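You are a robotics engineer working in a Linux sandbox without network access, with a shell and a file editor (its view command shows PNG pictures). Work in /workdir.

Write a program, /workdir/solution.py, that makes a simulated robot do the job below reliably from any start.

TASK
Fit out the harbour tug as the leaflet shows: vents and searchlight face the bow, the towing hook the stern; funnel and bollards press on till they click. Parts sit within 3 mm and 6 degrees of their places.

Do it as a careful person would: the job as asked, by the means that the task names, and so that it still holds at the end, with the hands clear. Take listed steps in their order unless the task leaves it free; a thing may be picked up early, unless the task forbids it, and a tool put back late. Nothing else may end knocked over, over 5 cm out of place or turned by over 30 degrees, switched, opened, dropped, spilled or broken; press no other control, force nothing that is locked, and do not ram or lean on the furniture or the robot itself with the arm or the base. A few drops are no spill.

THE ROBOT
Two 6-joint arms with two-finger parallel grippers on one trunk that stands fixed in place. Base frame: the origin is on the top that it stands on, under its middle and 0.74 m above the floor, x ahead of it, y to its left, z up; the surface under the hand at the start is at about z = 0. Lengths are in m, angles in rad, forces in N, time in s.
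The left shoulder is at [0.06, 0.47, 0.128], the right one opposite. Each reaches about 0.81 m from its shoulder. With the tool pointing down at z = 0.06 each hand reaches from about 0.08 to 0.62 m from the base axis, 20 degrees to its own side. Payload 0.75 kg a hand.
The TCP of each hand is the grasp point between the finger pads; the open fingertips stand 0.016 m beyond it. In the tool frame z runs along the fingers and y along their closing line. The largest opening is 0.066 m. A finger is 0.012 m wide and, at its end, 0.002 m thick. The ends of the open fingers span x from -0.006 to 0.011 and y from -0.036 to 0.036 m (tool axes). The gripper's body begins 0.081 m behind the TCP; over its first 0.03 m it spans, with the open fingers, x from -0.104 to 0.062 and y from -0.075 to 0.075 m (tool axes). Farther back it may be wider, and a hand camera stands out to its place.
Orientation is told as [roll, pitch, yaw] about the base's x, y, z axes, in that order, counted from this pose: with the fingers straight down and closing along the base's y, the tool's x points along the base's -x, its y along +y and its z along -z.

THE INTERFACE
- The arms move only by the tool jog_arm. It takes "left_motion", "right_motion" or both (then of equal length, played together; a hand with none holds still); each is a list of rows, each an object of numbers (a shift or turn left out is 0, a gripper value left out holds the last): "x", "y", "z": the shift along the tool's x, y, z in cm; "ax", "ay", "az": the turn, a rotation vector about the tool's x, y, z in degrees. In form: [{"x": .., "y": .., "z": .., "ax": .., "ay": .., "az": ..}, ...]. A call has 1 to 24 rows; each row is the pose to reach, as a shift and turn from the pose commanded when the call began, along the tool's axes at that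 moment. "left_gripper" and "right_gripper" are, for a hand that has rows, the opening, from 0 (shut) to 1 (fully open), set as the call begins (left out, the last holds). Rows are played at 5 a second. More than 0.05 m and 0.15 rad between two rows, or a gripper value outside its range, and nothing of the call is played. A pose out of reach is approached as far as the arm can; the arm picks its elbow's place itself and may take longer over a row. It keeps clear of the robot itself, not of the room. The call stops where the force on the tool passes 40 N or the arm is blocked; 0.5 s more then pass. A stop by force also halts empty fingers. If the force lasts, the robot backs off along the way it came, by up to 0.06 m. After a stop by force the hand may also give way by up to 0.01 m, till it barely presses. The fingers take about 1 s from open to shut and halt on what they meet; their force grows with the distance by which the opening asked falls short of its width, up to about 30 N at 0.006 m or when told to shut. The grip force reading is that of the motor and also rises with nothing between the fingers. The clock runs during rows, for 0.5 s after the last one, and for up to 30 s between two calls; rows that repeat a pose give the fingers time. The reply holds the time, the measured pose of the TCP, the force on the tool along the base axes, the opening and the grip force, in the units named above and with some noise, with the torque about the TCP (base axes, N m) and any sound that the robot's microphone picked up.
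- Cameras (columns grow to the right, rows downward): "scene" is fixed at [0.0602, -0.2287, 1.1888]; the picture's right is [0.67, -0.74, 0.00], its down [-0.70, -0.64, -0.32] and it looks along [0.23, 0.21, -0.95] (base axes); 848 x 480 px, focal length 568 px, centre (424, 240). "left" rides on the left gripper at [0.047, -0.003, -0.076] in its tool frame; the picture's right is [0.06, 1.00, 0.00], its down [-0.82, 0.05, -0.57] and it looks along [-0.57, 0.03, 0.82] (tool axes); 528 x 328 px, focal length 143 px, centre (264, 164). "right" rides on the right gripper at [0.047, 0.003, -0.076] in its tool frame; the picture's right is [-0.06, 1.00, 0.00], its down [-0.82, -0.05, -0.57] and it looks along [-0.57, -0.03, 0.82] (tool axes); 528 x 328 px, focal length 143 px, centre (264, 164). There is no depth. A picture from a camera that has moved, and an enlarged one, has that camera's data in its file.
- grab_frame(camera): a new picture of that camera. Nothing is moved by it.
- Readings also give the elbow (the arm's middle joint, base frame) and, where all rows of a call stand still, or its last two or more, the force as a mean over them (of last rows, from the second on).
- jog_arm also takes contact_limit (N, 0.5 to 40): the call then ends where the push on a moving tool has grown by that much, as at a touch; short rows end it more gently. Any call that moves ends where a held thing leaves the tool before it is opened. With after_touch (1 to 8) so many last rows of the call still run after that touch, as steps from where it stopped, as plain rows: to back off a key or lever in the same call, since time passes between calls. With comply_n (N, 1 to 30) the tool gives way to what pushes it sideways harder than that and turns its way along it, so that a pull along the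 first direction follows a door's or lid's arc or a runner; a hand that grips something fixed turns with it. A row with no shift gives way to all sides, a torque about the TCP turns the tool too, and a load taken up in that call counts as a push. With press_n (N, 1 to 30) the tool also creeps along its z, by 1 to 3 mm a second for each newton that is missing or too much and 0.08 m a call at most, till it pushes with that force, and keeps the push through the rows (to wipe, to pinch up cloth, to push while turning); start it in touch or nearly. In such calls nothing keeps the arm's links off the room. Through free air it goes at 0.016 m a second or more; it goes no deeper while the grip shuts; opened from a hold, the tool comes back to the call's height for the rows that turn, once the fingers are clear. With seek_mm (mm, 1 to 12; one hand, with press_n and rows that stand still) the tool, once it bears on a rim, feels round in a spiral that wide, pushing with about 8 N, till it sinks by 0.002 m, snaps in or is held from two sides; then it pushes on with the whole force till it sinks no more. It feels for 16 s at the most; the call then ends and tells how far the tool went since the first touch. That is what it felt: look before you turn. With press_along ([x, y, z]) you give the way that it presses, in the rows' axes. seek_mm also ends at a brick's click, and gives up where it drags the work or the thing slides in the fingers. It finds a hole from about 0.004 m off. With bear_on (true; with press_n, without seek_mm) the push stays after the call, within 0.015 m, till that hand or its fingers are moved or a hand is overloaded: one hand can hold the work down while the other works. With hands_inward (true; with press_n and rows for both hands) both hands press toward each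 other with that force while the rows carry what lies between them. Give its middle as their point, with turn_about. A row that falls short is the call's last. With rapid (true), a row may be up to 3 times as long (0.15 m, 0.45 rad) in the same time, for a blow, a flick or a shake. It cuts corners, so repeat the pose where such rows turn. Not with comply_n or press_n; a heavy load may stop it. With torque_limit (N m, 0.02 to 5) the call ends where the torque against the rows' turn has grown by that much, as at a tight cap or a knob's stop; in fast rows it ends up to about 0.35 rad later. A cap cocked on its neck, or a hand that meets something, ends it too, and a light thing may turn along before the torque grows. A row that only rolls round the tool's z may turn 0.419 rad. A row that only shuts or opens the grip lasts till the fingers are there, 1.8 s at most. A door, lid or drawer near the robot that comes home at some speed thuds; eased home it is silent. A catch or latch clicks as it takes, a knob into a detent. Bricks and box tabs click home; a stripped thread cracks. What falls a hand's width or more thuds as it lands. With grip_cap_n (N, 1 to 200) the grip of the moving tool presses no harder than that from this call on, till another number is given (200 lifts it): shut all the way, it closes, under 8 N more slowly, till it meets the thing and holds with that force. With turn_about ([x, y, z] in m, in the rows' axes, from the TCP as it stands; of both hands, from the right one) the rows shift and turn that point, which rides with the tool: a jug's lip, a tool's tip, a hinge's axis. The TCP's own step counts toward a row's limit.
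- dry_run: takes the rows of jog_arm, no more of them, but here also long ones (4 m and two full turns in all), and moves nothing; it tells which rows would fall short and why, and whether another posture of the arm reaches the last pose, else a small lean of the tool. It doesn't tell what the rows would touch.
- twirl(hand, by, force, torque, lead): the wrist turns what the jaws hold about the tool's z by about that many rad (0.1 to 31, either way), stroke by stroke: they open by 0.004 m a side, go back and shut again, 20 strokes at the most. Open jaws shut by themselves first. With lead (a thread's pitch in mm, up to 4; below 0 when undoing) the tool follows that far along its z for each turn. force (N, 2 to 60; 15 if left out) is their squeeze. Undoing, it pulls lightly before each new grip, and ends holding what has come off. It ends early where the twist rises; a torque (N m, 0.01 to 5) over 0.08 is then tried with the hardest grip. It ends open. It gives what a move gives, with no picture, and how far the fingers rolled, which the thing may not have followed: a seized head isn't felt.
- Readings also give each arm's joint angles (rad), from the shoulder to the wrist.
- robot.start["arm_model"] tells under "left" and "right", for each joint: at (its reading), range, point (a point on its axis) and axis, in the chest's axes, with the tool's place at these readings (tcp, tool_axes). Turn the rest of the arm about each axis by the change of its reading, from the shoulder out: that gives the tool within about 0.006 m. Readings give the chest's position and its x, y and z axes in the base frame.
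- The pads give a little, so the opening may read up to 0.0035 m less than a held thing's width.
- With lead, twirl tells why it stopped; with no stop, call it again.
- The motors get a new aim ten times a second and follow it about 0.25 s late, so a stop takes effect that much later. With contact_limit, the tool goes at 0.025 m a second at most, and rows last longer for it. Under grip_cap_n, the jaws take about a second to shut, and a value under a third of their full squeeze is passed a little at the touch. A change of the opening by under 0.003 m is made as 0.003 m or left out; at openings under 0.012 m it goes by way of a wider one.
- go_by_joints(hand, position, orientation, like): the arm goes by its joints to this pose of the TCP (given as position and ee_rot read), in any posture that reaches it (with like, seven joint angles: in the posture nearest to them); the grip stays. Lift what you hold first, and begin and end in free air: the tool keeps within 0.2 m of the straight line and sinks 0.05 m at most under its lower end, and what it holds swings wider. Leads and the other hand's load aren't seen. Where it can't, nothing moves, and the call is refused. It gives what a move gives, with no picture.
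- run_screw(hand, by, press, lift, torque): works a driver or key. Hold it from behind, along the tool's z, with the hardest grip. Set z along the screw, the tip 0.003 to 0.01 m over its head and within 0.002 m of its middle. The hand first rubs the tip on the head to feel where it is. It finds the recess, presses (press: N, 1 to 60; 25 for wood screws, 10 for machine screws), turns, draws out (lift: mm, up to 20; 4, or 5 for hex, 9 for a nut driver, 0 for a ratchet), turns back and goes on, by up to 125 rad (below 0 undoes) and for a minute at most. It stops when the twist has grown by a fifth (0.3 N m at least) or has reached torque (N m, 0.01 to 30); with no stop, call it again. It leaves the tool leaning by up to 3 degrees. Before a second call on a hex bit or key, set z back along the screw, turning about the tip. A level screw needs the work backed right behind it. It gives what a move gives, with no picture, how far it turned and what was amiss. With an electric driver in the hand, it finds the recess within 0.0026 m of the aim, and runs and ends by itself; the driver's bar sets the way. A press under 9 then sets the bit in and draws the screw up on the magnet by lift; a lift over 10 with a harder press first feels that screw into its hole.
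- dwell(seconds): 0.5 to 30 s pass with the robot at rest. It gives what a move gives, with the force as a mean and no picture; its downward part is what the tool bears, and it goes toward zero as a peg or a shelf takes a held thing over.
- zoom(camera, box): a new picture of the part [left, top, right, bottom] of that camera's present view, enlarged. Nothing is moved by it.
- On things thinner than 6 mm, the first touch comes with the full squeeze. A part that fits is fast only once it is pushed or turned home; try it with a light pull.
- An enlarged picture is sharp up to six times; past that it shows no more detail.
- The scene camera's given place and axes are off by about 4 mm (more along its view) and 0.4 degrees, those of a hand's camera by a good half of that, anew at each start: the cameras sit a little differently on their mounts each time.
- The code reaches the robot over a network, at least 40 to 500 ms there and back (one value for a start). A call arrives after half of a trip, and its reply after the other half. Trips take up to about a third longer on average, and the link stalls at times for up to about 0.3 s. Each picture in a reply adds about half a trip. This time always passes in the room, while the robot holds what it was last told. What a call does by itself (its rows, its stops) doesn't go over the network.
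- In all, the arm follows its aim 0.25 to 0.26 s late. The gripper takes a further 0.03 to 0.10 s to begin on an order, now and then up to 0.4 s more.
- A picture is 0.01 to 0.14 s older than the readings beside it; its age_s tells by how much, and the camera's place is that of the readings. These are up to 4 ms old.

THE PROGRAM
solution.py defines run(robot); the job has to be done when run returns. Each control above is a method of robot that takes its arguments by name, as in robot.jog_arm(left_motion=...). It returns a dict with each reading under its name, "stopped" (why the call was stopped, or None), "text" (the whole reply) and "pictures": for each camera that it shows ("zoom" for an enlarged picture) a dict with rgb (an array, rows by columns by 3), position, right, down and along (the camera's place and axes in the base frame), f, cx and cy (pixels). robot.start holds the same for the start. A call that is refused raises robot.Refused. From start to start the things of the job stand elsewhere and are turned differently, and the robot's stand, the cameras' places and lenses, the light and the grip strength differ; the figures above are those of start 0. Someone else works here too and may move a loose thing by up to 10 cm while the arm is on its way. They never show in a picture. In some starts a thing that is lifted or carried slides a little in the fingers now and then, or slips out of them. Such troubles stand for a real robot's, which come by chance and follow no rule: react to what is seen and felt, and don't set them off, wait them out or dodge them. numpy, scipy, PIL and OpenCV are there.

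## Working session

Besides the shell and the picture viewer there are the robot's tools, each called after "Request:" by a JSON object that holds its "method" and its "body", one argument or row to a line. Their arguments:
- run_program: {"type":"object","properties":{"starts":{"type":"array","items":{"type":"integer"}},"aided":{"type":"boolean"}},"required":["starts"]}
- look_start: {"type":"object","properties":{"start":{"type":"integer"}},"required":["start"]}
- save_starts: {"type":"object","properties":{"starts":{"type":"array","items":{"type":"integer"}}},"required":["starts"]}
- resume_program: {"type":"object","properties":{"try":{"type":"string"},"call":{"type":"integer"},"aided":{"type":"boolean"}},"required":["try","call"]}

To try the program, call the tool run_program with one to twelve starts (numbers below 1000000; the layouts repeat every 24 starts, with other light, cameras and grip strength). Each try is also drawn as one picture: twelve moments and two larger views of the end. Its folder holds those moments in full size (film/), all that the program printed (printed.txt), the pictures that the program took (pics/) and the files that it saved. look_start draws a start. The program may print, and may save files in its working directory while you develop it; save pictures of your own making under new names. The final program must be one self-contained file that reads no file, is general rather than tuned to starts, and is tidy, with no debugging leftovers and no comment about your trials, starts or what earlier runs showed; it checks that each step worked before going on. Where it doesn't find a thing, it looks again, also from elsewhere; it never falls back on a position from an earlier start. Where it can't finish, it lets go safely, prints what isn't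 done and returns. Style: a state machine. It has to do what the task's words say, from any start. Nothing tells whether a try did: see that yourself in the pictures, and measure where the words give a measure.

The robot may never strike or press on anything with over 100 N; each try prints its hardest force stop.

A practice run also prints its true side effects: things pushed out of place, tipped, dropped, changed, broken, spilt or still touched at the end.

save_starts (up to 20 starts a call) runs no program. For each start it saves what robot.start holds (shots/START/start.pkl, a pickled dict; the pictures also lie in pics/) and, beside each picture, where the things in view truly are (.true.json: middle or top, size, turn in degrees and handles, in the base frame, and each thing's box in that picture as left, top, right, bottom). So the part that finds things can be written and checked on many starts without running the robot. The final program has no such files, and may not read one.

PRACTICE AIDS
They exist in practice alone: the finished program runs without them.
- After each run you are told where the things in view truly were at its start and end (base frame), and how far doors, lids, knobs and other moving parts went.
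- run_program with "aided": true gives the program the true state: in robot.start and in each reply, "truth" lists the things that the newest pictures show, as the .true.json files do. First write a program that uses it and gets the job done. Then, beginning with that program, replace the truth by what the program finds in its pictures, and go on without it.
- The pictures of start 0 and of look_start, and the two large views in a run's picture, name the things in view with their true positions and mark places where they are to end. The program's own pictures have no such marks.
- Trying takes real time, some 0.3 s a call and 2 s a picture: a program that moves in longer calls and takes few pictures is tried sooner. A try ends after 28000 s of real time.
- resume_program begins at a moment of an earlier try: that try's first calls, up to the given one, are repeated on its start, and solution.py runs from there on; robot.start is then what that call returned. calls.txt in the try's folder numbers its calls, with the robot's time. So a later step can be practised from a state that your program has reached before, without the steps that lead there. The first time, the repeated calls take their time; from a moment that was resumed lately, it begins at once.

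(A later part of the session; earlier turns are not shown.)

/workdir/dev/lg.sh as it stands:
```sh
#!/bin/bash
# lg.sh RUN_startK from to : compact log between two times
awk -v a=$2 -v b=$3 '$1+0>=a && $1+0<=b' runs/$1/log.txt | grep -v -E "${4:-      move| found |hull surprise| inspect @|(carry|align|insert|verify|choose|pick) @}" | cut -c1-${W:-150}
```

```bash
cd /workdir && W=200 dev/lg.sh 024_start4 315 382 "found|hull surprise"
```

```text
 316.2    #143 confirm bollard sup0.71 n140 tint0.60 sh1.00 s67 [ 1.3  2.1 -1.5  0.2  0.   0. ]
 316.2 pick @282
 317.3       move [ 0.7 -0.5  3.3 -0.4 -0.1 -0. ]  
 319.8       move [-0.4  1.1 -0.1 -0.1 -0.2 -0. ]  
 320.8       move [ 0.6 -1.7  0.7 -0.2 -0.2 -0.1]  
 321.6       move [ 0.1 -1.4  2.4 -0.2  0.1 -0.2]  
 322.6       move [0.8 0.3 1.4 0.1 0.1 0. ]  
 324.1    grasp True bollard w 13.2 of 12.0
 325.3       move [-0.4  0.6 -0.  -0.2  0.  -0. ]  
 325.3 carry @290
 330.6 align @291
 330.6    #144 grip sup0.78 n170 tint0.43 sh0.92 s47 [ 0.1 -0.3  0.7  0.4 -0.8  0.5] w 13.2
 330.6 insert @293
 332.1       move [ 1.  -2.1  1.4  0.2  0.2  0. ]  
 333.0       move [ 0.3 -0.4 -1.7  0.  -0.1 -0.1]  
 333.8       move [-0.3 -0.2  0.7 -0.3 -0.1 -0.1]  
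 335.2       move [-0.3  0.2 -1.5  0.2 -0.  -0.1] push 2 [0.6, -1.0, 7.7]
 335.2    bear 2.5 left -1.5 at [-0.3  0.2  0.9  0.2 -0.  -0.1]
 336.3       move [ 0.1 -0.7 -0.5  0.1 -0.4 -0.2] push 7 [-1.9, 4.0, 16.4]
 336.3    bear 7.0 left -0.5 at [-0.1 -0.5 -0.4  0.3 -0.4 -0.3]
 336.3    #146 grip sup0.69 n133 tint0.39 sh0.89 s29 [ 1.5  0.3  1.1 -0.3 -6.7  0.3] w 11.6
 336.3    TRY bollard True 1 [ 0.4 -0.8 -0.2  0.4  6.3 -0.7] rise 1.0 lean 54
 338.5       move [-0.   0.   0.2  0.1 -0.5 -0.2] push 12 [-4.4, 8.6, 23.2]
 338.5    bear 12 left 0.2 at [ 0.4 -0.8 -0.3  0.5  5.8 -0.9]
 340.9       move [ 0.  -0.1  0.5 -0.1  0.1  0.1] push 18 [-6.3, 6.3, 31.1]
 340.9    bear 18 left 0.5 at [ 0.3 -0.9 -0.5  0.3  6.4 -0.7]
 343.5    STOP jog_arm stopped in row 11 (left hand): the force on the tool passed its limit at 44 N (the readings are from after the stop); the commanded pose is now the measured one
 343.5    TEXT heard: snap
 343.5       move [-0.4  0.5 -0.2  0.1 -0.3 -0.2] push 24 [-3.5, 5.1, 0.7]
 343.5 EVENT TROUBLE insert bollard stopped in row 11 (left hand): the force on the tool passed its limit at 44 N (the readings are from after the stop); the commanded pose is now the measured one
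 343.5 recover @302
 346.4    STOP jog_arm stopped in row 4 (left hand): the force on the tool passed its limit at 40 N (the readings are from after the stop); the commanded pose is now the measured one
 347.2 carry @305
 356.8 align @307
 356.8 EVENT TROUBLE align bollard the part is gone from the fingers
 356.8 recover @307
 358.3 find_dropped @308
 358.3 EVENT find_dropped bollard
 363.5 verify @311
 363.5    #148 seated True bollard sup0.86 n148 tint0.04 sh1.00 s18 [-0.2  0.1 -0.1 -0.1  0.1 -0.1]
 363.5 press @313
 363.5 EVENT press bollard
 366.8       move [-0.6 -1.9 -0.4 -0.2  0.   0.1]  
 368.4       move [ 1.3  2.3 -0.3  0.1 -0.1 -0.2]  
 369.1       move [-0.8  0.5  0.4  0.2  0.1 -0.2]  
 369.9       move [-0.6 -0.5  0.6 -0.  -0.1  0.2]  
 371.1       move [ 0.  -0.7 -0.2 -0.1 -0.2  0.1] push 4 [6.5, -6.4, 18.4]
 371.1    bear 4.0 left -0.2
 372.9       move [-0.1 -0.   0.5 -0.  -0.  -0. ] push 12 [2.6, -3.7, 24.4]
 372.9    bear 12 left 0.5
 375.1       move [ 0.  -0.1  0.4 -0.  -0.  -0. ] push 18 [-3.2, 3.8, 31.3]
 375.1    bear 18 left 0.4
 377.4    STOP jog_arm stopped in row 9 (left hand): the force on the tool passed its limit at 40 N (the readings are from after the stop); the commanded pose is now the measured one
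 377.4       move [-0.   0.1  0.8 -0.1 -0.1 -0. ] push 23 [7.0, -5.8, 5.7]
 377.4 EVENT TROUBLE press bollard stopped in row 9 (left hand): the force on the tool passed its limit at 40 N (the readings are from after the stop); the commanded pose is now the measured one
 377.4 recover @322
 379.6 verify @324
 379.6    #151 seated True bollard sup0.79 n133 tint0.20 sh1.00 s26 [-0.2  0.1 -0.1 -0.   0.2 -0.1]
 379.6 press @326
 379.6 EVENT press bollard
 380.7       move [ 1.   0.3  1.4 -0.3  0.   0. ]  
 382.0       move [-1.  -1.2  0.7 -0.  -0.2 -0.1]  
```

```bash
cd /workdir; ls; wc -l src/*; ls runs | tail -20
```

```text
dev
m1.png
pics
runs
shots
solution.py
src
start0
t1.png
t2.png
t3.png
t_leaf.png
t_mos.png
   113 src/a_geom.py
   192 src/b_shape.py
   214 src/c_view.py
   218 src/d_things.py
   127 src/d_with_kit.py
   236 src/e_arm.py
   127 src/f_rig.py
   281 src/g_site.py
    72 src/h_moves.py
   343 src/i_find.py
   374 src/j_plan.py
   191 src/k_hand.py
   365 src/l_job.py
  2853 total
021_start6
021_start7
021_start9
022_start0
022_start3
022_start4
023_start0
023_start3
024_start0
024_start1
024_start10
024_start11
024_start2
024_start3
024_start4
024_start5
024_start6
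024_start7
024_start8
024_start9
```

```bash
cd /workdir; cat src/l_job.py
```

```text
# ---------------------------------------------------------------- the job


class Job:
    """The state machine: each state does one step, checks it, and gives the next state."""

    MOST_TRIES, MOST_PRESSES, MOST_SEARCHES, MOST_TROUBLES = 10, 4, 4, 40
    BUILT_OVER = (2, 3, 7, 8)

    def __init__(self, robot):
        self.rig = Rig(robot)
        self.site = Site(self.rig)
        self.arms = list(self.rig.arms.values())
        self.slot = self.move = self.thing = self.arm = self.seat = self.hunch = None
        self.searches = self.troubles = self.repeats = self.pecks = 0
        self.upset = self.quitting = False
        self.stations, self.fits, self.last_seen = [], [], None

    def wake(self):
        for arm in self.arms:
            arm.take_up()
        for arm in self.arms:
            park(self.site, arm)
        return self.find_hull

    def find_hull(self):
        """Looks for the hull from above, or else with the hands' cameras."""
        site = self.site
        if site.find_hull(self.rig.shoot("scene")):
            return self.measure
        for arm in self.arms:
            travel(site, arm, arm.chain.solve(tool_at([0.33, arm.chain.base[1, 3] / 4, 0.3], 0))[0])
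            if site.find_hull(self.rig.shoot(arm.side)):
                return self.measure
        return self.give_up

    def measure(self):
        """Finds the leaflet's stand, and how the arms' readings are off."""
        site = self.site
        for arm in self.arms:
            park(site, arm)
        shot = self.rig.shoot("scene")
        site.find_leaflet(shot)
        site.learn_from_hull(self.rig.shoot("scene", apply(site.hull(), HULL.box), 0.03))
        for arm in self.arms:
            calibrate(site, arm)
            park(site, arm)
        site.find_leaflet(shot)
        self.last_seen = site.hull()[:3, 3]
        return self.survey

    def survey(self):
        """Looks over the whole table from above."""
        site = self.site
        for arm in self.arms:
            park(site, arm)
        site.unseen = table_points(site)
        scan(site, "scene", self.upset)
        return self.inspect

    def inspect(self):
        """Takes a hand's camera to one part that is unsure, or to one place that has been hidden."""
        site = self.site
        unsure = [thing for thing in site.loose() if not thing.sure and len(thing.eyes) < 3]
        if unsure:
            thing = min(unsure, key=lambda thing: min(np.linalg.norm(thing.middle() - arm.pose()[:3, 3]) for arm in self.arms))
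            arm = look_at(site, apply(thing.pose, thing.model.points[::5]), 0.19 + 0.05 * bool(site.missing()), [thing], thing.eyes)
            thing.eyes.append(self.rig.eye(arm.side if arm else "scene")[:3, 3])
        elif site.missing() and len(site.unseen):
            near = np.linalg.norm(site.unseen[:, None] - site.unseen, axis=2) < 0.07
            best = np.argmax(near.sum(1) / (0.3 + np.linalg.norm(site.unseen - self.last_seen, axis=1)) ** 4)
            arm = look_at(site, site.unseen[near[best]], 0.25)
            site.unseen = site.unseen[np.linalg.norm(site.unseen - site.unseen[best], axis=1) > 0.03]
        else:
            return self.choose
        if arm:
            scan(site, arm.side, self.upset)
        return self.inspect

    def look_about(self):
        """Looks for a part near the hand, when it isn't where it was thought to be."""
        site, thing = self.site, self.thing
        if thing in site.things:
            site.things.remove(thing)
        self.last_seen = thing.middle()
        self.stations = deck_stations(site, self.last_seen, 0.16) if self.last_seen[2] > 0.07 else []
        scan(site, self.arm.side, self.upset)
        return self.search_deck

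    def search_deck(self):
        """Looks for missing parts on one stretch of the deck."""
        site = self.site
        if not site.missing():
            return self.inspect
        if not self.stations:
            return self.survey
        points = self.stations.pop(0)
        arm = look_at(site, points, 0.2, [slot.thing for slot in site.fitted()], slant=0.25 * self.searches)
        if arm:
            site.learn_from_hull(self.rig.zoom(arm.side, *CLEAR_OF_FINGERS))
            take_stock_aboard(site, self.rig.shoot(arm.side, points, 0.02))
        return self.search_deck

    def choose(self):
        """Turns to the next slot, once the parts that it would cover have had a second look."""
        site, self.thing, self.move = self.site, None, None
        slot = next((slot for slot in site.slots if not slot.thing), None)
        due = [done for done in site.fitted() if not done.reviewed
               and (not slot or done.step < slot.step and done.step in self.BUILT_OVER)]
        if self.quitting or not slot and not due:
            return self.finish
        self.slot = due[0] if due else slot
        if due:
            return self.review
        if slot.kind in site.missing() and self.searches < self.MOST_SEARCHES:
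            self.searches, self.upset = self.searches + 1, True
            self.stations = deck_stations(site, self.last_seen, 1.0)
            return self.search_deck
        slot.tries += 1
        return self.plan_move if site.loose(slot.kind) and slot.tries <= self.MOST_TRIES else self.give_up

    def plan_move(self):
        """Plans the next move: one that keeps a later part within reach, or else one for the slot."""
        site, kind, move = self.site, self.slot.kind, None
        for thing in site.loose() if self.slot.step > 2 else ():
            if not move and not thing.vetted and thing.kind is not kind:
                move = forestall(site, thing)
                thing.vetted = not move
        if not move:
            move, cost, self.slot = plan(site, kind)
            for thing in site.loose(kind) if cost > 3 * EASY_COST else ():
                other = make_room(site, thing) or (None if move else fetch(site, thing))
                if other:
                    move = other
                    break
        if not move:
            for thing in site.loose(kind):
                thing.sure, thing.eyes = thing.aboard(), []
            return self.inspect
        self.move, self.thing, self.arm, self.repeats, self.hunch = move, move.thing, move.arm, 0, None
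        return self.approach

    def approach(self):
        """Takes the hand near the part, and has a last look at how that lies."""
        site, thing, move = self.site, self.thing, self.move
        go_above(site, move.take, move.take.empty, move.take.opening)
        held = inverse(thing.pose) @ move.take.tool
        if not look_again(site, self.rig.shoot(self.arm.side, thing.corners(), 0.03), thing):
            return self.look_about
        stance = Stance(Room(site.solids([thing])), thing.kind, thing.pose)
        take = stance.best_access(self.arm, (thing.pose @ held)[None], [move.take.grip], move.width)
        self.repeats += 1
        if not take or take.cost > move.take.cost + EASY_COST or self.repeats > 3:
            return self.choose
        shift, turn = gap(shifted(take.tool, take.empty), shifted(move.take.tool, move.take.empty))
        move.take = take
        return self.approach if shift > 0.012 or turn > 0.15 else self.pick

    def pick(self):
        thing, arm, take = self.thing, self.arm, self.move.take
        go(arm, shifted(take.tool, take.empty))
        if not grasp(take, thing, self.move.width):
            self.upset = True
            arm.shunned.append(take.tool)
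            arm.set_fingers(take.opening)
            go(arm, shifted(take.tool, take.empty))
            return self.look_about
        thing.holder, arm.load, self.repeats = arm, thing, 0
        for shift in take.loaded:
            go(arm, shifted(take.tool, shift))
        return self.carry

    def carry(self):
        """Takes the part to just over its target, or over the open table if it sits badly in the fingers."""
        move, arm = self.move, self.arm
        self.repeats += 1
        leave = self.repeats < 5 and move.target.access_with(arm, self.thing.grip, move.width)
        if not leave or leave.cost > move.leave.cost + 2 * EASY_COST:
            target, leave = place_for_load(self.site, arm, move.width)
            if not leave:
                raise Trouble("there is no place to leave the part")
            move.target = target
        move.leave = leave
        go_above(self.site, leave, leave.loaded[-1])
        return self.align

    def align(self):
        """Looks at how the part sits in the fingers, and at where it is to go."""
        site, move, arm, thing = self.site, self.move, self.arm, self.thing
        if is_empty(arm, move.width):
            raise Trouble("the part is gone from the fingers")
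        study_grip(site, arm)
        shift, turn = gap(move.leave.grip, thing.grip)
        if (shift > 4 * MM or turn > 6 * DEG) and self.repeats < 6:
            return self.carry
        self.seat = move.leave.tool @ move.leave.grip
        if move.target.seated:
            self.seat = study_ground(site, arm, self.slot) @ self.slot.place @ inverse(move.target.pose) @ self.seat
            self.hunch, self.pecks = (self.hunch, self.pecks) if self.hunch else (Hunch(), 0)
            return self.insert
        take_stock(site, self.rig.shoot(arm.side, apply(self.seat, thing.model.box), 0.04))
        room = Room(site.solids())
        if min(room.for_load(self.seat[None], thing.model), room.for_hand(move.leave.tool[None], move.leave.opening)) < LEAST_ROOM:
            self.repeats = max(self.repeats, 5)
            return self.carry if self.repeats < 8 else self.set_down
        return self.set_down

    def set_down(self):
        thing, arm = self.thing, self.arm
        tool = self.seat @ inverse(thing.grip)
        go(arm, shifted(tool, 0.008 * UP))
        bear_down(arm, shifted(tool, -MM * UP), 1.0, 0.006)
        thing.moves, thing.vetted = thing.moves + 1, True
        self.let_go(level_doubt(self.seat, 3, 0.5, 0.4, 4))
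        return self.choose

    def insert(self):
        """Makes one try at the seat; after a miss the grip is looked at anew."""
        site, thing, arm, slot = self.site, self.thing, self.arm, self.slot
        clicks, self.pecks = self.rig.clicks, self.pecks + 1
        if try_seat(site, arm, self.seat, self.hunch, 5.0 + min(2 * slot.tries, 8)):
            slot.clicked = not thing.kind.clicks or self.rig.clicks > clicks or press_home(arm, (12, 18, 24))
            self.let_go(level_doubt(self.seat, 0.4, 0.3, 0.3, 0.7), slot)
            return self.verify
        study_grip(site, arm)
        shift, turn = gap(self.move.leave.grip, thing.grip)
        if self.pecks % 6 and shift < 4 * MM and turn < 6 * DEG:
            return self.insert
        go(arm, shifted(arm.pose(), 0.02 * UP))
        if self.pecks >= 18:
            arm.shunned.append(self.move.leave.tool)
            self.repeats = 5
        return self.carry

    def let_go(self, doubt, slot=None):
        thing, arm = self.thing, self.arm
        stop_pushing(arm)
        arm.set_fingers(self.move.leave.opening)
        thing.pose, thing.cov, thing.holder, arm.load = self.seat, doubt, None, None
        if slot:
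            thing.slot, slot.thing, thing.eyes, self.fits = slot, thing, [], []
        go(arm, shifted(arm.pose(), self.move.leave.empty))

    def review(self):
        """Goes for a second look at a fitted part, from a side that shows its height."""
        site, thing = self.site, self.slot.thing
        self.thing, self.slot.reviewed, thing.eyes, self.fits = thing, True, [], []
        if not seen_aslant(site, self.arm, thing):
            self.arm = look_at(site, apply(thing.pose, thing.model.points[::5]), 0.18, [thing], slant=0.7) or self.arm
        return self.verify

    def verify(self):
        """Looks whether the part sits in its place, and again from elsewhere if it doesn't seem to."""
        site, thing, slot = self.site, self.thing, self.slot
        if self.fits:
            self.arm = look_at(site, apply(thing.pose, thing.model.points[::5]), 0.17, [thing], thing.eyes, 0.6) or self.arm
        seat = study_ground(site, self.arm, slot) @ slot.place
        self.seat = seat = min(seat @ thing.kind.equals, key=lambda pose: gap(pose, thing.pose)[1])
        shot = self.rig.shoot(self.arm.side, apply(seat, thing.model.box), 0.014)
        fit, seated = study_seated(site, shot, thing, seat)
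        thing.eyes.append(shot.pose()[:3, 3])
        self.fits.append(fit)
        if not seated:
            return self.verify if len(self.fits) < 3 else self.mend
        thing.pose, self.searches = seat, 0
        return self.choose if slot.clicked or slot.presses >= self.MOST_PRESSES else self.press

    def mend(self):
        """Decides what is to be done about a part that isn't in its place."""
        thing, slot, fit = self.thing, self.slot, max(self.fits, key=lambda fit: fit.support)
        if borne_out(fit) and on_its_stud(thing.kind, self.seat, fit.pose) and slot.presses < 2:
            return self.press
        thing.slot, slot.thing, slot.reviewed, slot.presses, self.upset = None, None, False, 0, True
        if not borne_out(fit):
            return self.look_about
        thing.pose, thing.cov = fit.pose, level_doubt(fit.pose, 1, 1, 2, 2)
        return self.choose

    def press(self):
        """Presses a part home with the shut fingertips."""
        site, thing, slot = self.site, self.thing, self.slot
        slot.presses, thing.eyes, self.fits = slot.presses + 1, [], []
        access = way_to_press(site, thing)
        if access:
            self.arm = arm = access.arm
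            go_above(site, access, access.empty, 0.0)
            top = apply(study_ground(site, arm, slot) @ slot.place, thing.kind.crown)
            tool = shifted(access.tool, top - apply(thing.pose, thing.kind.crown))
            ease_to(arm, shifted(tool, (thing.kind.entry + 3 * MM) * UP), (0.8, 0.8, 1.5), 3)
            clicks = self.rig.clicks
            bear_down(arm, tool, 4.0)
            if self.rig.clicks == clicks:
                press_home(arm, (12, 18, 23, 27, 30) if thing.kind.clicks else (9, 15))
            slot.clicked |= self.rig.clicks > clicks
            go(arm, shifted(tool, access.empty))
            arm.set_fingers(FULL_OPENING / 2)
        return self.verify

    def recover(self):
        """Gets the arms going again after a step went wrong."""
        site, arm, thing = self.site, self.arm, self.thing
        self.troubles += 1
        self.quitting |= self.troubles > self.MOST_TROUBLES
        if self.troubles > self.MOST_TROUBLES + 6:
            return self.report
        if arm and arm.load:
            self.rig.call("dwell", seconds=1.0)
            if is_empty(arm, self.move.width):
                thing.pose, thing.holder, arm.load = arm.pose() @ thing.grip, None, None
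                return self.find_dropped
        for one in self.arms:
            if one.adrift:
                back_off(site, one)
        if arm and arm.load:
            arm.shunned.append(self.move.leave.tool)
            self.repeats = max(self.repeats, 5 * self.quitting)
            return self.carry
        if self.quitting:
            return self.finish
        if self.last_seen is None:
            return self.find_hull if site.hull_start is None else self.measure
        if thing and thing.slot:
            return self.verify
        if self.move:
            self.move.arm.shunned.append(self.move.take.tool)
        return self.inspect

    def find_dropped(self):
        """Frees the hand from which a part has slipped; over its seat, the part may have fallen into place."""
        thing, arm, slot = self.thing, self.arm, self.slot
        self.upset = True
        self.site.things.remove(thing)
        back_off(self.site, arm)
        arm.set_fingers(FULL_OPENING)
        if not self.move.target.seated or np.linalg.norm((thing.pose - self.move.target.pose)[:2, 3]) > 0.01:
            return self.look_about
        self.site.things.append(thing)
        thing.pose, thing.slot, slot.thing, thing.eyes, self.fits = self.move.target.pose, slot, thing, [], []
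        slot.clicked = not thing.kind.clicks
        return self.verify

    def give_up(self):
        self.quitting = True
        return self.finish

    def finish(self):
        for arm in self.arms:
            park(self.site, arm)
        return self.report

    def report(self):
        undone = [slot.kind.name + (" (no click was heard)" if slot.thing else "")
                  for slot in self.site.slots if not slot.thing or not slot.clicked]
        print("Not fitted: " + ", ".join(undone) if undone else "The tug is fitted out.")


def run(robot):
    job = Job(robot)
    state = job.wake
    while state:
        try:
            state = state()
        except (Trouble, ValueError, IndexError, cv2.error):
            state = job.recover
```

```bash
cd /workdir; cat src/j_plan.py
```

```text
# ---------------------------------------------------------------- choosing grasps

LEAST_ROOM = -1.5 * MM
SPARE_OPENINGS = np.array([14, 9, 5.5]) * MM
PAD = frame([PAD_MIDDLE * MM, 0, 12 * MM])
# Where room is short the hand may stand askew to a part, which then turns in line with the pads as they close.
SKEW_ANGLES = np.array([(roll, twist) for roll in (0, 11, -11, 22, -22) for twist in (0, 20, -20)]) * DEG
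SKEWS = PAD @ frames(np.zeros(3), spin(0, SKEW_ANGLES[:, 0]) @ spin(2, SKEW_ANGLES[:, 1])) @ inverse(PAD)
SKEW_COSTS = np.abs(SKEW_ANGLES) @ [9.0, 4.0]
STAGING_COST, EASY_COST = 3.0, 3.0


def strain(arm, tools):
    """How awkward tool poses are for an arm; infinite where it can't take them."""
    higher = tools.copy()
    higher[..., 2, 3] += 0.035
    slack = np.minimum(arm.chain.solve(tools)[1], arm.chain.solve(higher)[1])
    lean = np.arccos(np.clip(-tools[..., 2, 2], -1, 1))
    lowest = (tools[..., 2, :3] @ HAND_CORNERS.T).min(-1) + tools[..., 2, 3]
    reach = np.linalg.norm(tools[..., :2, 3] - arm.chain.base[:2, 3], axis=-1)
    cost = 0.6 * lean + 2 * lean ** 2 + 8 * np.maximum(0.25 - slack, 0) + 10 * np.maximum(reach - 0.56, 0)
    for failed in arm.shunned:
        near = np.linalg.norm(tools[..., :3, 3] - failed[:3, 3], axis=-1) < 0.025
        cost = cost + 2.5 * near * np.exp(8 * ((tools[..., :3, :3] * failed[:3, :3]).sum((-1, -2)) - 3))
    return np.where((slack > 0.02) & (lean < 95 * DEG) & (lowest > 0.008), cost, np.inf)


def tightness(room):
    return (np.maximum(6 * MM - room, 0) / (3 * MM)) ** 2


def girth(model, T):
    """The opening at which the finger blades just clear a part that has the pose T in the tool frame."""
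    x, y, z = apply(T, model.points).T / MM
    back = FINGERTIP - z
    between = (back > -1) & (back < 35) & (np.abs(x - PAD_MIDDLE + 0.08 * back) < 6 + 0.28 * back)
    return 2 * (np.abs(y) - 0.1 * np.maximum(back, 0))[between].max(initial=0) * MM


class Access:
    """How a hand gets at a part: the tool's pose, the opening, and shifts that lead away empty and loaded."""

    def __init__(self, arm, tool, grip, opening, empty, loaded, cost):
        self.arm, self.tool, self.grip, self.opening = arm, tool, grip, opening
        self.empty, self.loaded, self.cost = empty, loaded, cost


class Stance:
    """A pose in which a part is to be taken or left; it is seated if it fits into something there."""

    def __init__(self, room, kind, pose, seated=False, askew=False):
        self.room, self.kind, self.pose, self.seated, self.known = room, kind, pose, seated, {}
        self.skews, self.weight = len(SKEWS) if askew else 1, 1.5 if seated else 1.0

    def own_room(self, tools, opening, pose=None):
        points = carried(inverse(self.pose if pose is None else pose) @ tools, hand_at(opening))
        return (self.kind.model.cover.distance(points, 0.02).reshape(len(tools), -1) - 0.5 * HAND_ROOM).min(1)

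    def reachable(self, arm, tool, shifts):
        tools = frames(tool[:3, 3] + shifts, tool[:3, :3])
        postures, slack = arm.chain.solve(tools)
        return tools, np.where(slack > 0, self.room.for_links(arm, postures), -1)

    def leads_out(self, arm, tool, opening, load=None):
        """Whether the arm can rise into free air from a tool pose."""
        q = arm.chain.solve(tool)[0]
        return any(True for _ in Router(self.room, arm, [q], opening, load, 0.006).ways_up(q, 0.25))

    def way_empty(self, arm, tool, opening):
        """The least room on the way that frees the open hand, and its shift."""
        best = (LEAST_ROOM, None)
        for way in (-tool[:3, 2], UP, unit(UP - tool[:3, 2]))[:3 if tool[2, 2] > -0.99 else 1]:
            for length in (0.045, 0.03, 0.07, 0.1, 0.13):
                tools, links = self.reachable(arm, tool, np.outer(np.linspace(0, length, 9)[1:], way))
                own = self.own_room(tools, opening)
                room = min(links.min(), self.room.for_hand(tools, opening).min(), own.min() + 3 * MM)
                if room <= best[0] and length < 0.04:
                    break
                if room > best[0] and own[-1] > 0.009 and self.leads_out(arm, tools[-1], opening):
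                    best = (room, length * way)
                    break
            if best[0] > 5 * MM:
                break
        return best

    def way_loaded(self, arm, tool, grip, width):
        """The shifts that lift the part clear, sideways first if it lies under or hard by something."""
        sideways = [[reach * rot_z(turn)[:, 0] + 3 * MM * UP] for reach in (0.012, 0.025, 0.045)
                    for turn in np.arange(8) * np.pi / 4]
        held = tool @ grip
        start = self.room.for_load(held[None], self.kind.model, floor=False)[0]
        for first in [[]] + sideways * (not self.seated):
            corners = [0 * UP] + first + [sum(first) + (self.kind.entry * self.seated + 0.025) * UP]
            shifts = np.concatenate([np.linspace(a, b, 5)[1:] for a, b in zip(corners, corners[1:])])
            rooms = self.room.for_load(frames(held[:3, 3] + shifts, held[:3, :3]), self.kind.model, floor=False)
            if not self.seated and (rooms < np.minimum(start - 0.5 * MM + 0.1 * np.linalg.norm(shifts, axis=1), 3 * MM)).any():
                continue
            tools, links = self.reachable(arm, tool, shifts)
            if min(links.min(), self.room.for_hand(tools, width).min()) > LEAST_ROOM and self.leads_out(
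                    arm, tools[-1], width, (self.kind.model, grip)):
                return corners[1:]
        return None

    def access(self, arm, tool, grip, width):
        """The best way for a hand to get at the part from a tool pose, to hold it with a grip, or None."""
        least = max(girth(self.kind.model, inverse(tool) @ self.pose), width)
        if least > FULL_OPENING - 4 * MM or self.own_room(np.eye(4)[None], width + 3.2 * MM, grip)[0] < 0:
            return None
        openings, best, loaded = np.unique(np.clip(least + SPARE_OPENINGS, 0.013, FULL_OPENING))[::-1], None, None
        for opening in openings:
            cost = (openings[0] - opening) / (8 * MM)
            room = self.room.for_hand(tool[None], opening)[0]
            if room < LEAST_ROOM or best and best.cost <= cost + tightness(room):
                continue
            on_the_way, empty = self.way_empty(arm, tool, opening)
            loaded = loaded or empty is not None and self.way_loaded(arm, tool, grip, width)
            if loaded is None:
                return None
            cost += tightness(min(room, on_the_way)) + 1.5 * (len(loaded or ()) > 1)
            if empty is not None and (not best or cost < best.cost):
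                best = Access(arm, tool, grip, opening, empty, loaded, cost)
        return best

    def best_access(self, arm, tools, grips, width, extras=0.0, bounds=None):
        """The best access from any of some tool poses, which have extra costs and are known to cost their bounds."""
        costs, best = strain(arm, tools) + extras, None
        bounds = costs if bounds is None else bounds
        for k in np.argsort(bounds)[:min(np.isfinite(bounds).sum(), 10)]:
            if best and best.cost <= bounds[k] + 0.3:
                break
            access = self.access(arm, tools[k], grips[k], width)
            if access:
                access.cost += costs[k]
                best = access if not best or access.cost < best.cost else best
        return best

    def access_with(self, arm, grip, width):
        """The best access for a part that is held already."""
        tools = self.pose @ self.kind.equals @ inverse(grip)
        return self.best_access(arm, tools, [grip] * len(tools), width)

    def bounds(self, arm):
        """The least that each grasp can cost at each skew, by a rough check."""
        if arm not in self.known:
            tools = self.pose @ self.kind.grasps[:, None] @ SKEWS[:self.skews]
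            costs = strain(arm, tools) + SKEW_COSTS[:self.skews]
            near = np.isfinite(costs)
            openings = np.broadcast_to(self.kind.widths[:, None], near.shape)[near] + SPARE_OPENINGS[-1]
            rooms = self.room.roughly_for_hand(tools[near], np.minimum(openings, FULL_OPENING))
            costs[near] += np.where(rooms > LEAST_ROOM, tightness(rooms), np.inf)
            self.known[arm] = costs
        return self.known[arm]

    def family_bounds(self, arm):
        """For each grasp that heads a family, the least that any grasp in it can cost."""
        bounds = np.full(len(self.kind.grasps), np.inf)
        np.minimum.at(bounds, self.kind.families, self.weight * self.bounds(arm).min(1))
        return bounds

    def family_access(self, arm, family):
        if (arm, family) not in self.known:
            members = self.kind.families == family
            grasps = self.kind.grasps[members]
            self.known[arm, family] = self.best_access(
                arm, (self.pose @ grasps[:, None] @ SKEWS[:self.skews]).reshape(-1, 4, 4),
                np.repeat(np.linalg.inv(grasps), self.skews, 0), self.kind.widths[family],
                np.tile(SKEW_COSTS[:self.skews], len(grasps)), self.bounds(arm)[members].ravel())
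        return self.known[arm, family]


class Move:
    """One pick and place with a grasp of a certain family."""

    def __init__(self, thing, target, family, take, leave):
        self.thing, self.target, self.take, self.leave = thing, target, take, leave
        self.arm, self.width = take.arm, thing.kind.widths[family]
        self.cost = thing.kind.costs[family] + take.cost + target.weight * leave.cost


def by_cost(arms, stances, most):
    """Arms and families of grasps, in the order of the least that they can cost at all of some stances."""
    bounds = np.array([sum(stance.family_bounds(arm) for stance in stances) + stances[0].kind.costs for arm in arms])
    for index in np.argsort(bounds, axis=None)[:min(most, np.isfinite(bounds).sum())]:
        yield bounds.flat[index], arms[index // bounds.shape[1]], index % bounds.shape[1]


def best_move(arms, thing, source, target, limit=np.inf):
    """The cheapest move between two stances that costs less than the limit, or None."""
    best = None
    for bound, arm, family in by_cost(arms, (source, target), 80):
        if bound >= (best.cost - 0.3 if best else limit):
            break
        take = source.family_access(arm, family)
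        leave = take and target.family_access(arm, family)
        move = leave and Move(thing, target, family, take, leave)
        if move and move.cost < (best.cost if best else limit):
            best = move
    return best


def workable(arms, stance, count):
    """Some arms and families of grasps that can get at a stance, with their costs, the cheapest first."""
    found = []
    for bound, arm, family in by_cost(arms, [stance], 120):
        if len(found) >= count and bound > min(entry[0] for entry in found) - 0.3:
            break
        access = stance.family_access(arm, family)
        if access:
            found.append((access.cost + stance.kind.costs[family], arm, family))
    return sorted(found, key=lambda entry: entry[0])[:count]


def least_cost(arms, stance):
    return min((cost for cost, _, _ in workable(arms, stance, 1)), default=np.inf)


def source_of(arms, room, thing):
    """A part's stance where it is, with skewed grasps if no plain one is easy."""
    plain = Stance(room, thing.kind, thing.pose)
    return plain if least_cost(arms, plain) < EASY_COST else Stance(room, thing.kind, thing.pose, askew=True)


def free_places(site, thing, keep_clear):
    """Some places spread over the open table where a part could be left, and what speaks against each."""
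    places = np.stack(np.meshgrid(np.arange(0.03, 0.53, 0.02), np.arange(-0.42, 0.43, 0.02), [0.0]), -1).reshape(-1, 3)
    hull, cover = site.hull()[:3, 3], Cover(site.solids([thing]) + list(keep_clear))
    places = places[(places[:, 0] < hull[0] + 0.05) | (np.abs(places[:, 1] - hull[1]) > 0.25)]
    radius = np.linalg.norm(thing.model.size[:2]) / 2
    spare = np.min([cover.distance(places + z * UP, radius + 0.08) for z in (0.012, 0.04, 0.07)], 0) - radius
    costs = np.where(spare > 0.012, 25 * (0.08 - spare) + np.linalg.norm(places - thing.middle(), axis=1), np.inf)
    costs += 30 * np.maximum(np.linalg.norm([places - arm.chain.base[:3, 3] for arm in site.rig.arms.values()], axis=2).min(0) - 0.47, 0)
    found = []
    while len(found) < 10 and np.isfinite(costs.min()):
        found.append((costs.min(), places[costs.argmin()]))
        costs[np.linalg.norm(places - found[-1][1], axis=1) < 0.09] = np.inf
    return found


def stages(site, thing, rest, stances, keep_clear):
    """Poses of a part in one rest on the open table, each with the least that moves to some stances can cost."""
    kind, places = thing.kind, free_places(site, thing, keep_clear)
    turns = spin(2, np.arange(12) * np.pi / 6 / (kind.turns if abs(rest[2, 2]) > 0.99 else 1))
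    poses = np.array([frame(place, turn) @ rest for _, place in places for turn in turns]).reshape(-1, 4, 4)
    tools = rest @ kind.grasps
    clear = (tools[:, 2, 2] < 0.1) & (Room([]).roughly_for_hand(tools, kind.widths + SPARE_OPENINGS[-1]) > LEAST_ROOM)
    least = np.full((len(stances), len(poses)), np.inf)
    for arm in site.rig.arms.values():
        bounds = np.array([stance.family_bounds(arm) + kind.costs for stance in stances])[:, kind.families]
        useful = clear & np.isfinite(bounds).any(0)
        strains = strain(arm, poses[:, None] @ kind.grasps[useful])
        least = np.minimum(least, (bounds[:, None, useful] + strains).min(2, initial=np.inf))
    costs = least.sum(0) + np.repeat([cost for cost, _ in places], len(turns))
    return [(cost, pose) for cost, pose in zip(costs, poses) if cost < np.inf]


def move_by_stages(site, thing, source, target, limit=np.inf, keep_clear=()):
    """The first of two moves that take a part to its target by way of the table, and their cost together."""
    kind, arms, best = thing.kind, list(site.rig.arms.values()), None
    rests = [rest for rest in kind.rests if rest[2, 2] > (-0.2 if thing.fallen() or kind.clicks else 0.9)]
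    found = [entry for rest in rests for entry in stages(site, thing, rest, (source, target), keep_clear)]
    tried = []
    for bound, pose in sorted(found, key=lambda entry: entry[0]):
        if len(tried) > (5 if best else 15) or bound > limit + 0.5:
            break
        if sum(gap(pose, other)[0] < 0.03 for other in tried) < 3:
            tried.append(pose)
            second = best_move(arms, thing, Stance(target.room, kind, pose), target, limit)
            first = second and best_move(arms, thing, source, Stance(source.room, kind, pose), limit - second.cost)
            if first:
                best, limit = first, first.cost + second.cost
    return best, limit


def move_aside(site, thing, source, keep_clear=()):
    """A move that takes a part to a free place, as upright as it can be turned."""
    for rest in sorted(thing.kind.rests, key=lambda rest: -rest[2, 2]):
        for _, pose in sorted(stages(site, thing, rest, [source], keep_clear), key=lambda entry: entry[0])[:24:4]:
            move = best_move(list(site.rig.arms.values()), thing, source, Stance(source.room, thing.kind, pose))
            if move:
                return move
    return None


def plan(site, kind):
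    """The next move that brings a part of a kind toward a slot, what it costs to get there, and the slot."""
    arms, best = list(site.rig.arms.values()), (None, np.inf, None)
    sources = {thing: source_of(arms, Room(site.solids([thing])), thing) for thing in site.loose(kind)}
    room = Room(site.solids(list(sources)))
    pairs = itertools.product(sources.items(), [(slot, Stance(room, kind, site.place_of(slot), True)) for slot in site.slots_for(kind)])
    pairs = sorted(pairs, key=lambda pair: min((bound for bound, _, _ in by_cost(arms, (pair[0][1], pair[1][1]), 1)), default=np.inf))
    for (thing, source), (slot, target) in pairs:
        move = best_move(arms, thing, source, target, best[1] - 0.3)
        best = (move, move.cost, slot) if move else best
    for (thing, source), (slot, target) in pairs:
        staging = STAGING_COST * (1 + thing.moves)
        if best[1] < staging + 4 * kind.clicks or best[0] and not best[0].target.seated:
            break
        move, cost = move_by_stages(site, thing, source, target, best[1] - staging)
        best = (move, cost + staging, slot) if move else best
    return best


def fetch(site, thing, keep_clear=()):
    """A move that takes a part to where it will be easy to fit from."""
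    slot = site.slots_for(thing.kind)[-1]
    source = source_of(list(site.rig.arms.values()), Room(site.solids([thing])), thing)
    target = Stance(Room(site.solids([thing], slot)), thing.kind, site.place_of(slot), True)
    return move_by_stages(site, thing, source, target, np.inf, keep_clear)[0] or move_aside(site, thing, source, keep_clear)


def make_room(site, thing):
    """A move that takes away a loose part which keeps the hand from another, if that helps much."""
    arms, others = list(site.rig.arms.values()), [other for other in site.loose() if other is not thing]
    alone = source_of(arms, Room(site.solids(site.loose())), thing)
    now = least_cost(arms, source_of(arms, Room(site.solids([thing])), thing))
    for cost, arm, family in workable(arms, alone, 4):
        take = alone.family_access(arm, family)
        tools = frames(take.tool[:3, 3] + np.linspace(0 * UP, take.empty, 6), take.tool[:3, :3])
        rooms = [Room(other.model.placed(other.pose)).for_hand(tools, take.opening, floor=False).min() for other in others]
        swept_out = [(solid, tool) for tool in tools[::5] for solid in HAND_BODY + finger_solids(take.opening)]
        for k in np.argsort(rooms) if cost < now - STAGING_COST else ():
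            move = rooms[k] < 5 * MM and fetch(site, others[k], swept_out)
            if move and move.take.cost < now:
                return move
    return None


def forestall(site, thing):
    """A move that is needed now because the parts fitted meanwhile would keep the hand from a part, or None."""
    arms, slot = list(site.rig.arms.values()), site.slots_for(thing.kind)[-1]
    gone = [other for other in site.loose() if site.slots_for(other.kind)[-1].step < slot.step] + [thing]
    later = least_cost(arms, source_of(arms, Room(site.solids(gone, slot)), thing))
    if later < EASY_COST + 1:
        return None
    now = least_cost(arms, source_of(arms, Room(site.solids([thing])), thing))
    alone = least_cost(arms, source_of(arms, Room(site.solids(site.loose())), thing))
    if alone > later - STAGING_COST:
        return None
    return make_room(site, thing) or (fetch(site, thing) if now < later - 1 else None)


def place_for_load(site, arm, width):
    """A stance on the open table, and its access, in which the part can be left that an arm holds."""
    thing, room = arm.load, Room(site.solids())
    places, hanging = free_places(site, thing, ()), frame(axes=DOWNWARD) @ thing.grip
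    lowest = min(apply(hanging, thing.model.points)[:, 2].min(), -(FINGERTIP + 2) * MM)
    for rest in sorted(thing.kind.rests, key=lambda rest: -rest[2, 2]) + [shifted(hanging, -lowest * UP)]:
        poses = np.array([frame(place, turn) @ rest for _, place in places for turn in spin(2, np.arange(12) * np.pi / 6)])
        strains = strain(arm, poses[:, None] @ thing.kind.equals @ inverse(thing.grip)).min(1)
        costs = strains + np.repeat([cost for cost, _ in places], 12)
        for k in np.argsort(costs)[:min(8, (strains < 2 * EASY_COST).sum())]:
            stance = Stance(room, thing.kind, poses[k])
            access = stance.access_with(arm, thing.grip, width)
            if access:
                return stance, access
    return None, None


def way_to_press(site, thing):
    """The best access for shut fingers to the top of a part that stands in its seat, or None."""
    top = apply(thing.pose, thing.kind.crown)
    leans = [rot_z(turn) @ rot_y(lean) @ rot_z(twist) @ DOWNWARD for lean in (0, 0.12, 0.25) for turn in np.arange(12) * np.pi / 6
             for twist in ((0,) if lean == 0 else (0, np.pi / 2, np.pi, -np.pi / 2))]
    tools = frames(top - np.array(leans) @ [PAD_MIDDLE * MM, 0, FINGERTIP * MM], np.array(leans))
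    stance, found = Stance(Room(site.solids([thing])), thing.kind, thing.pose), []
    for arm in site.rig.arms.values():
        costs = strain(arm, tools) + tightness(stance.room.roughly_for_hand(tools, np.zeros(len(tools))))
        costs += np.linalg.norm(top - arm.chain.base[:3, 3]) * 4
        for k in np.argsort(costs)[:min(4, np.isfinite(costs).sum())]:
            room, empty = stance.way_empty(arm, shifted(tools[k], 6 * MM * UP), 0.0)
            if empty is not None:
                found.append(Access(arm, tools[k], None, 0.0, empty, None, costs[k] + tightness(room)))
    return min(found, key=lambda access: access.cost, default=None)
```

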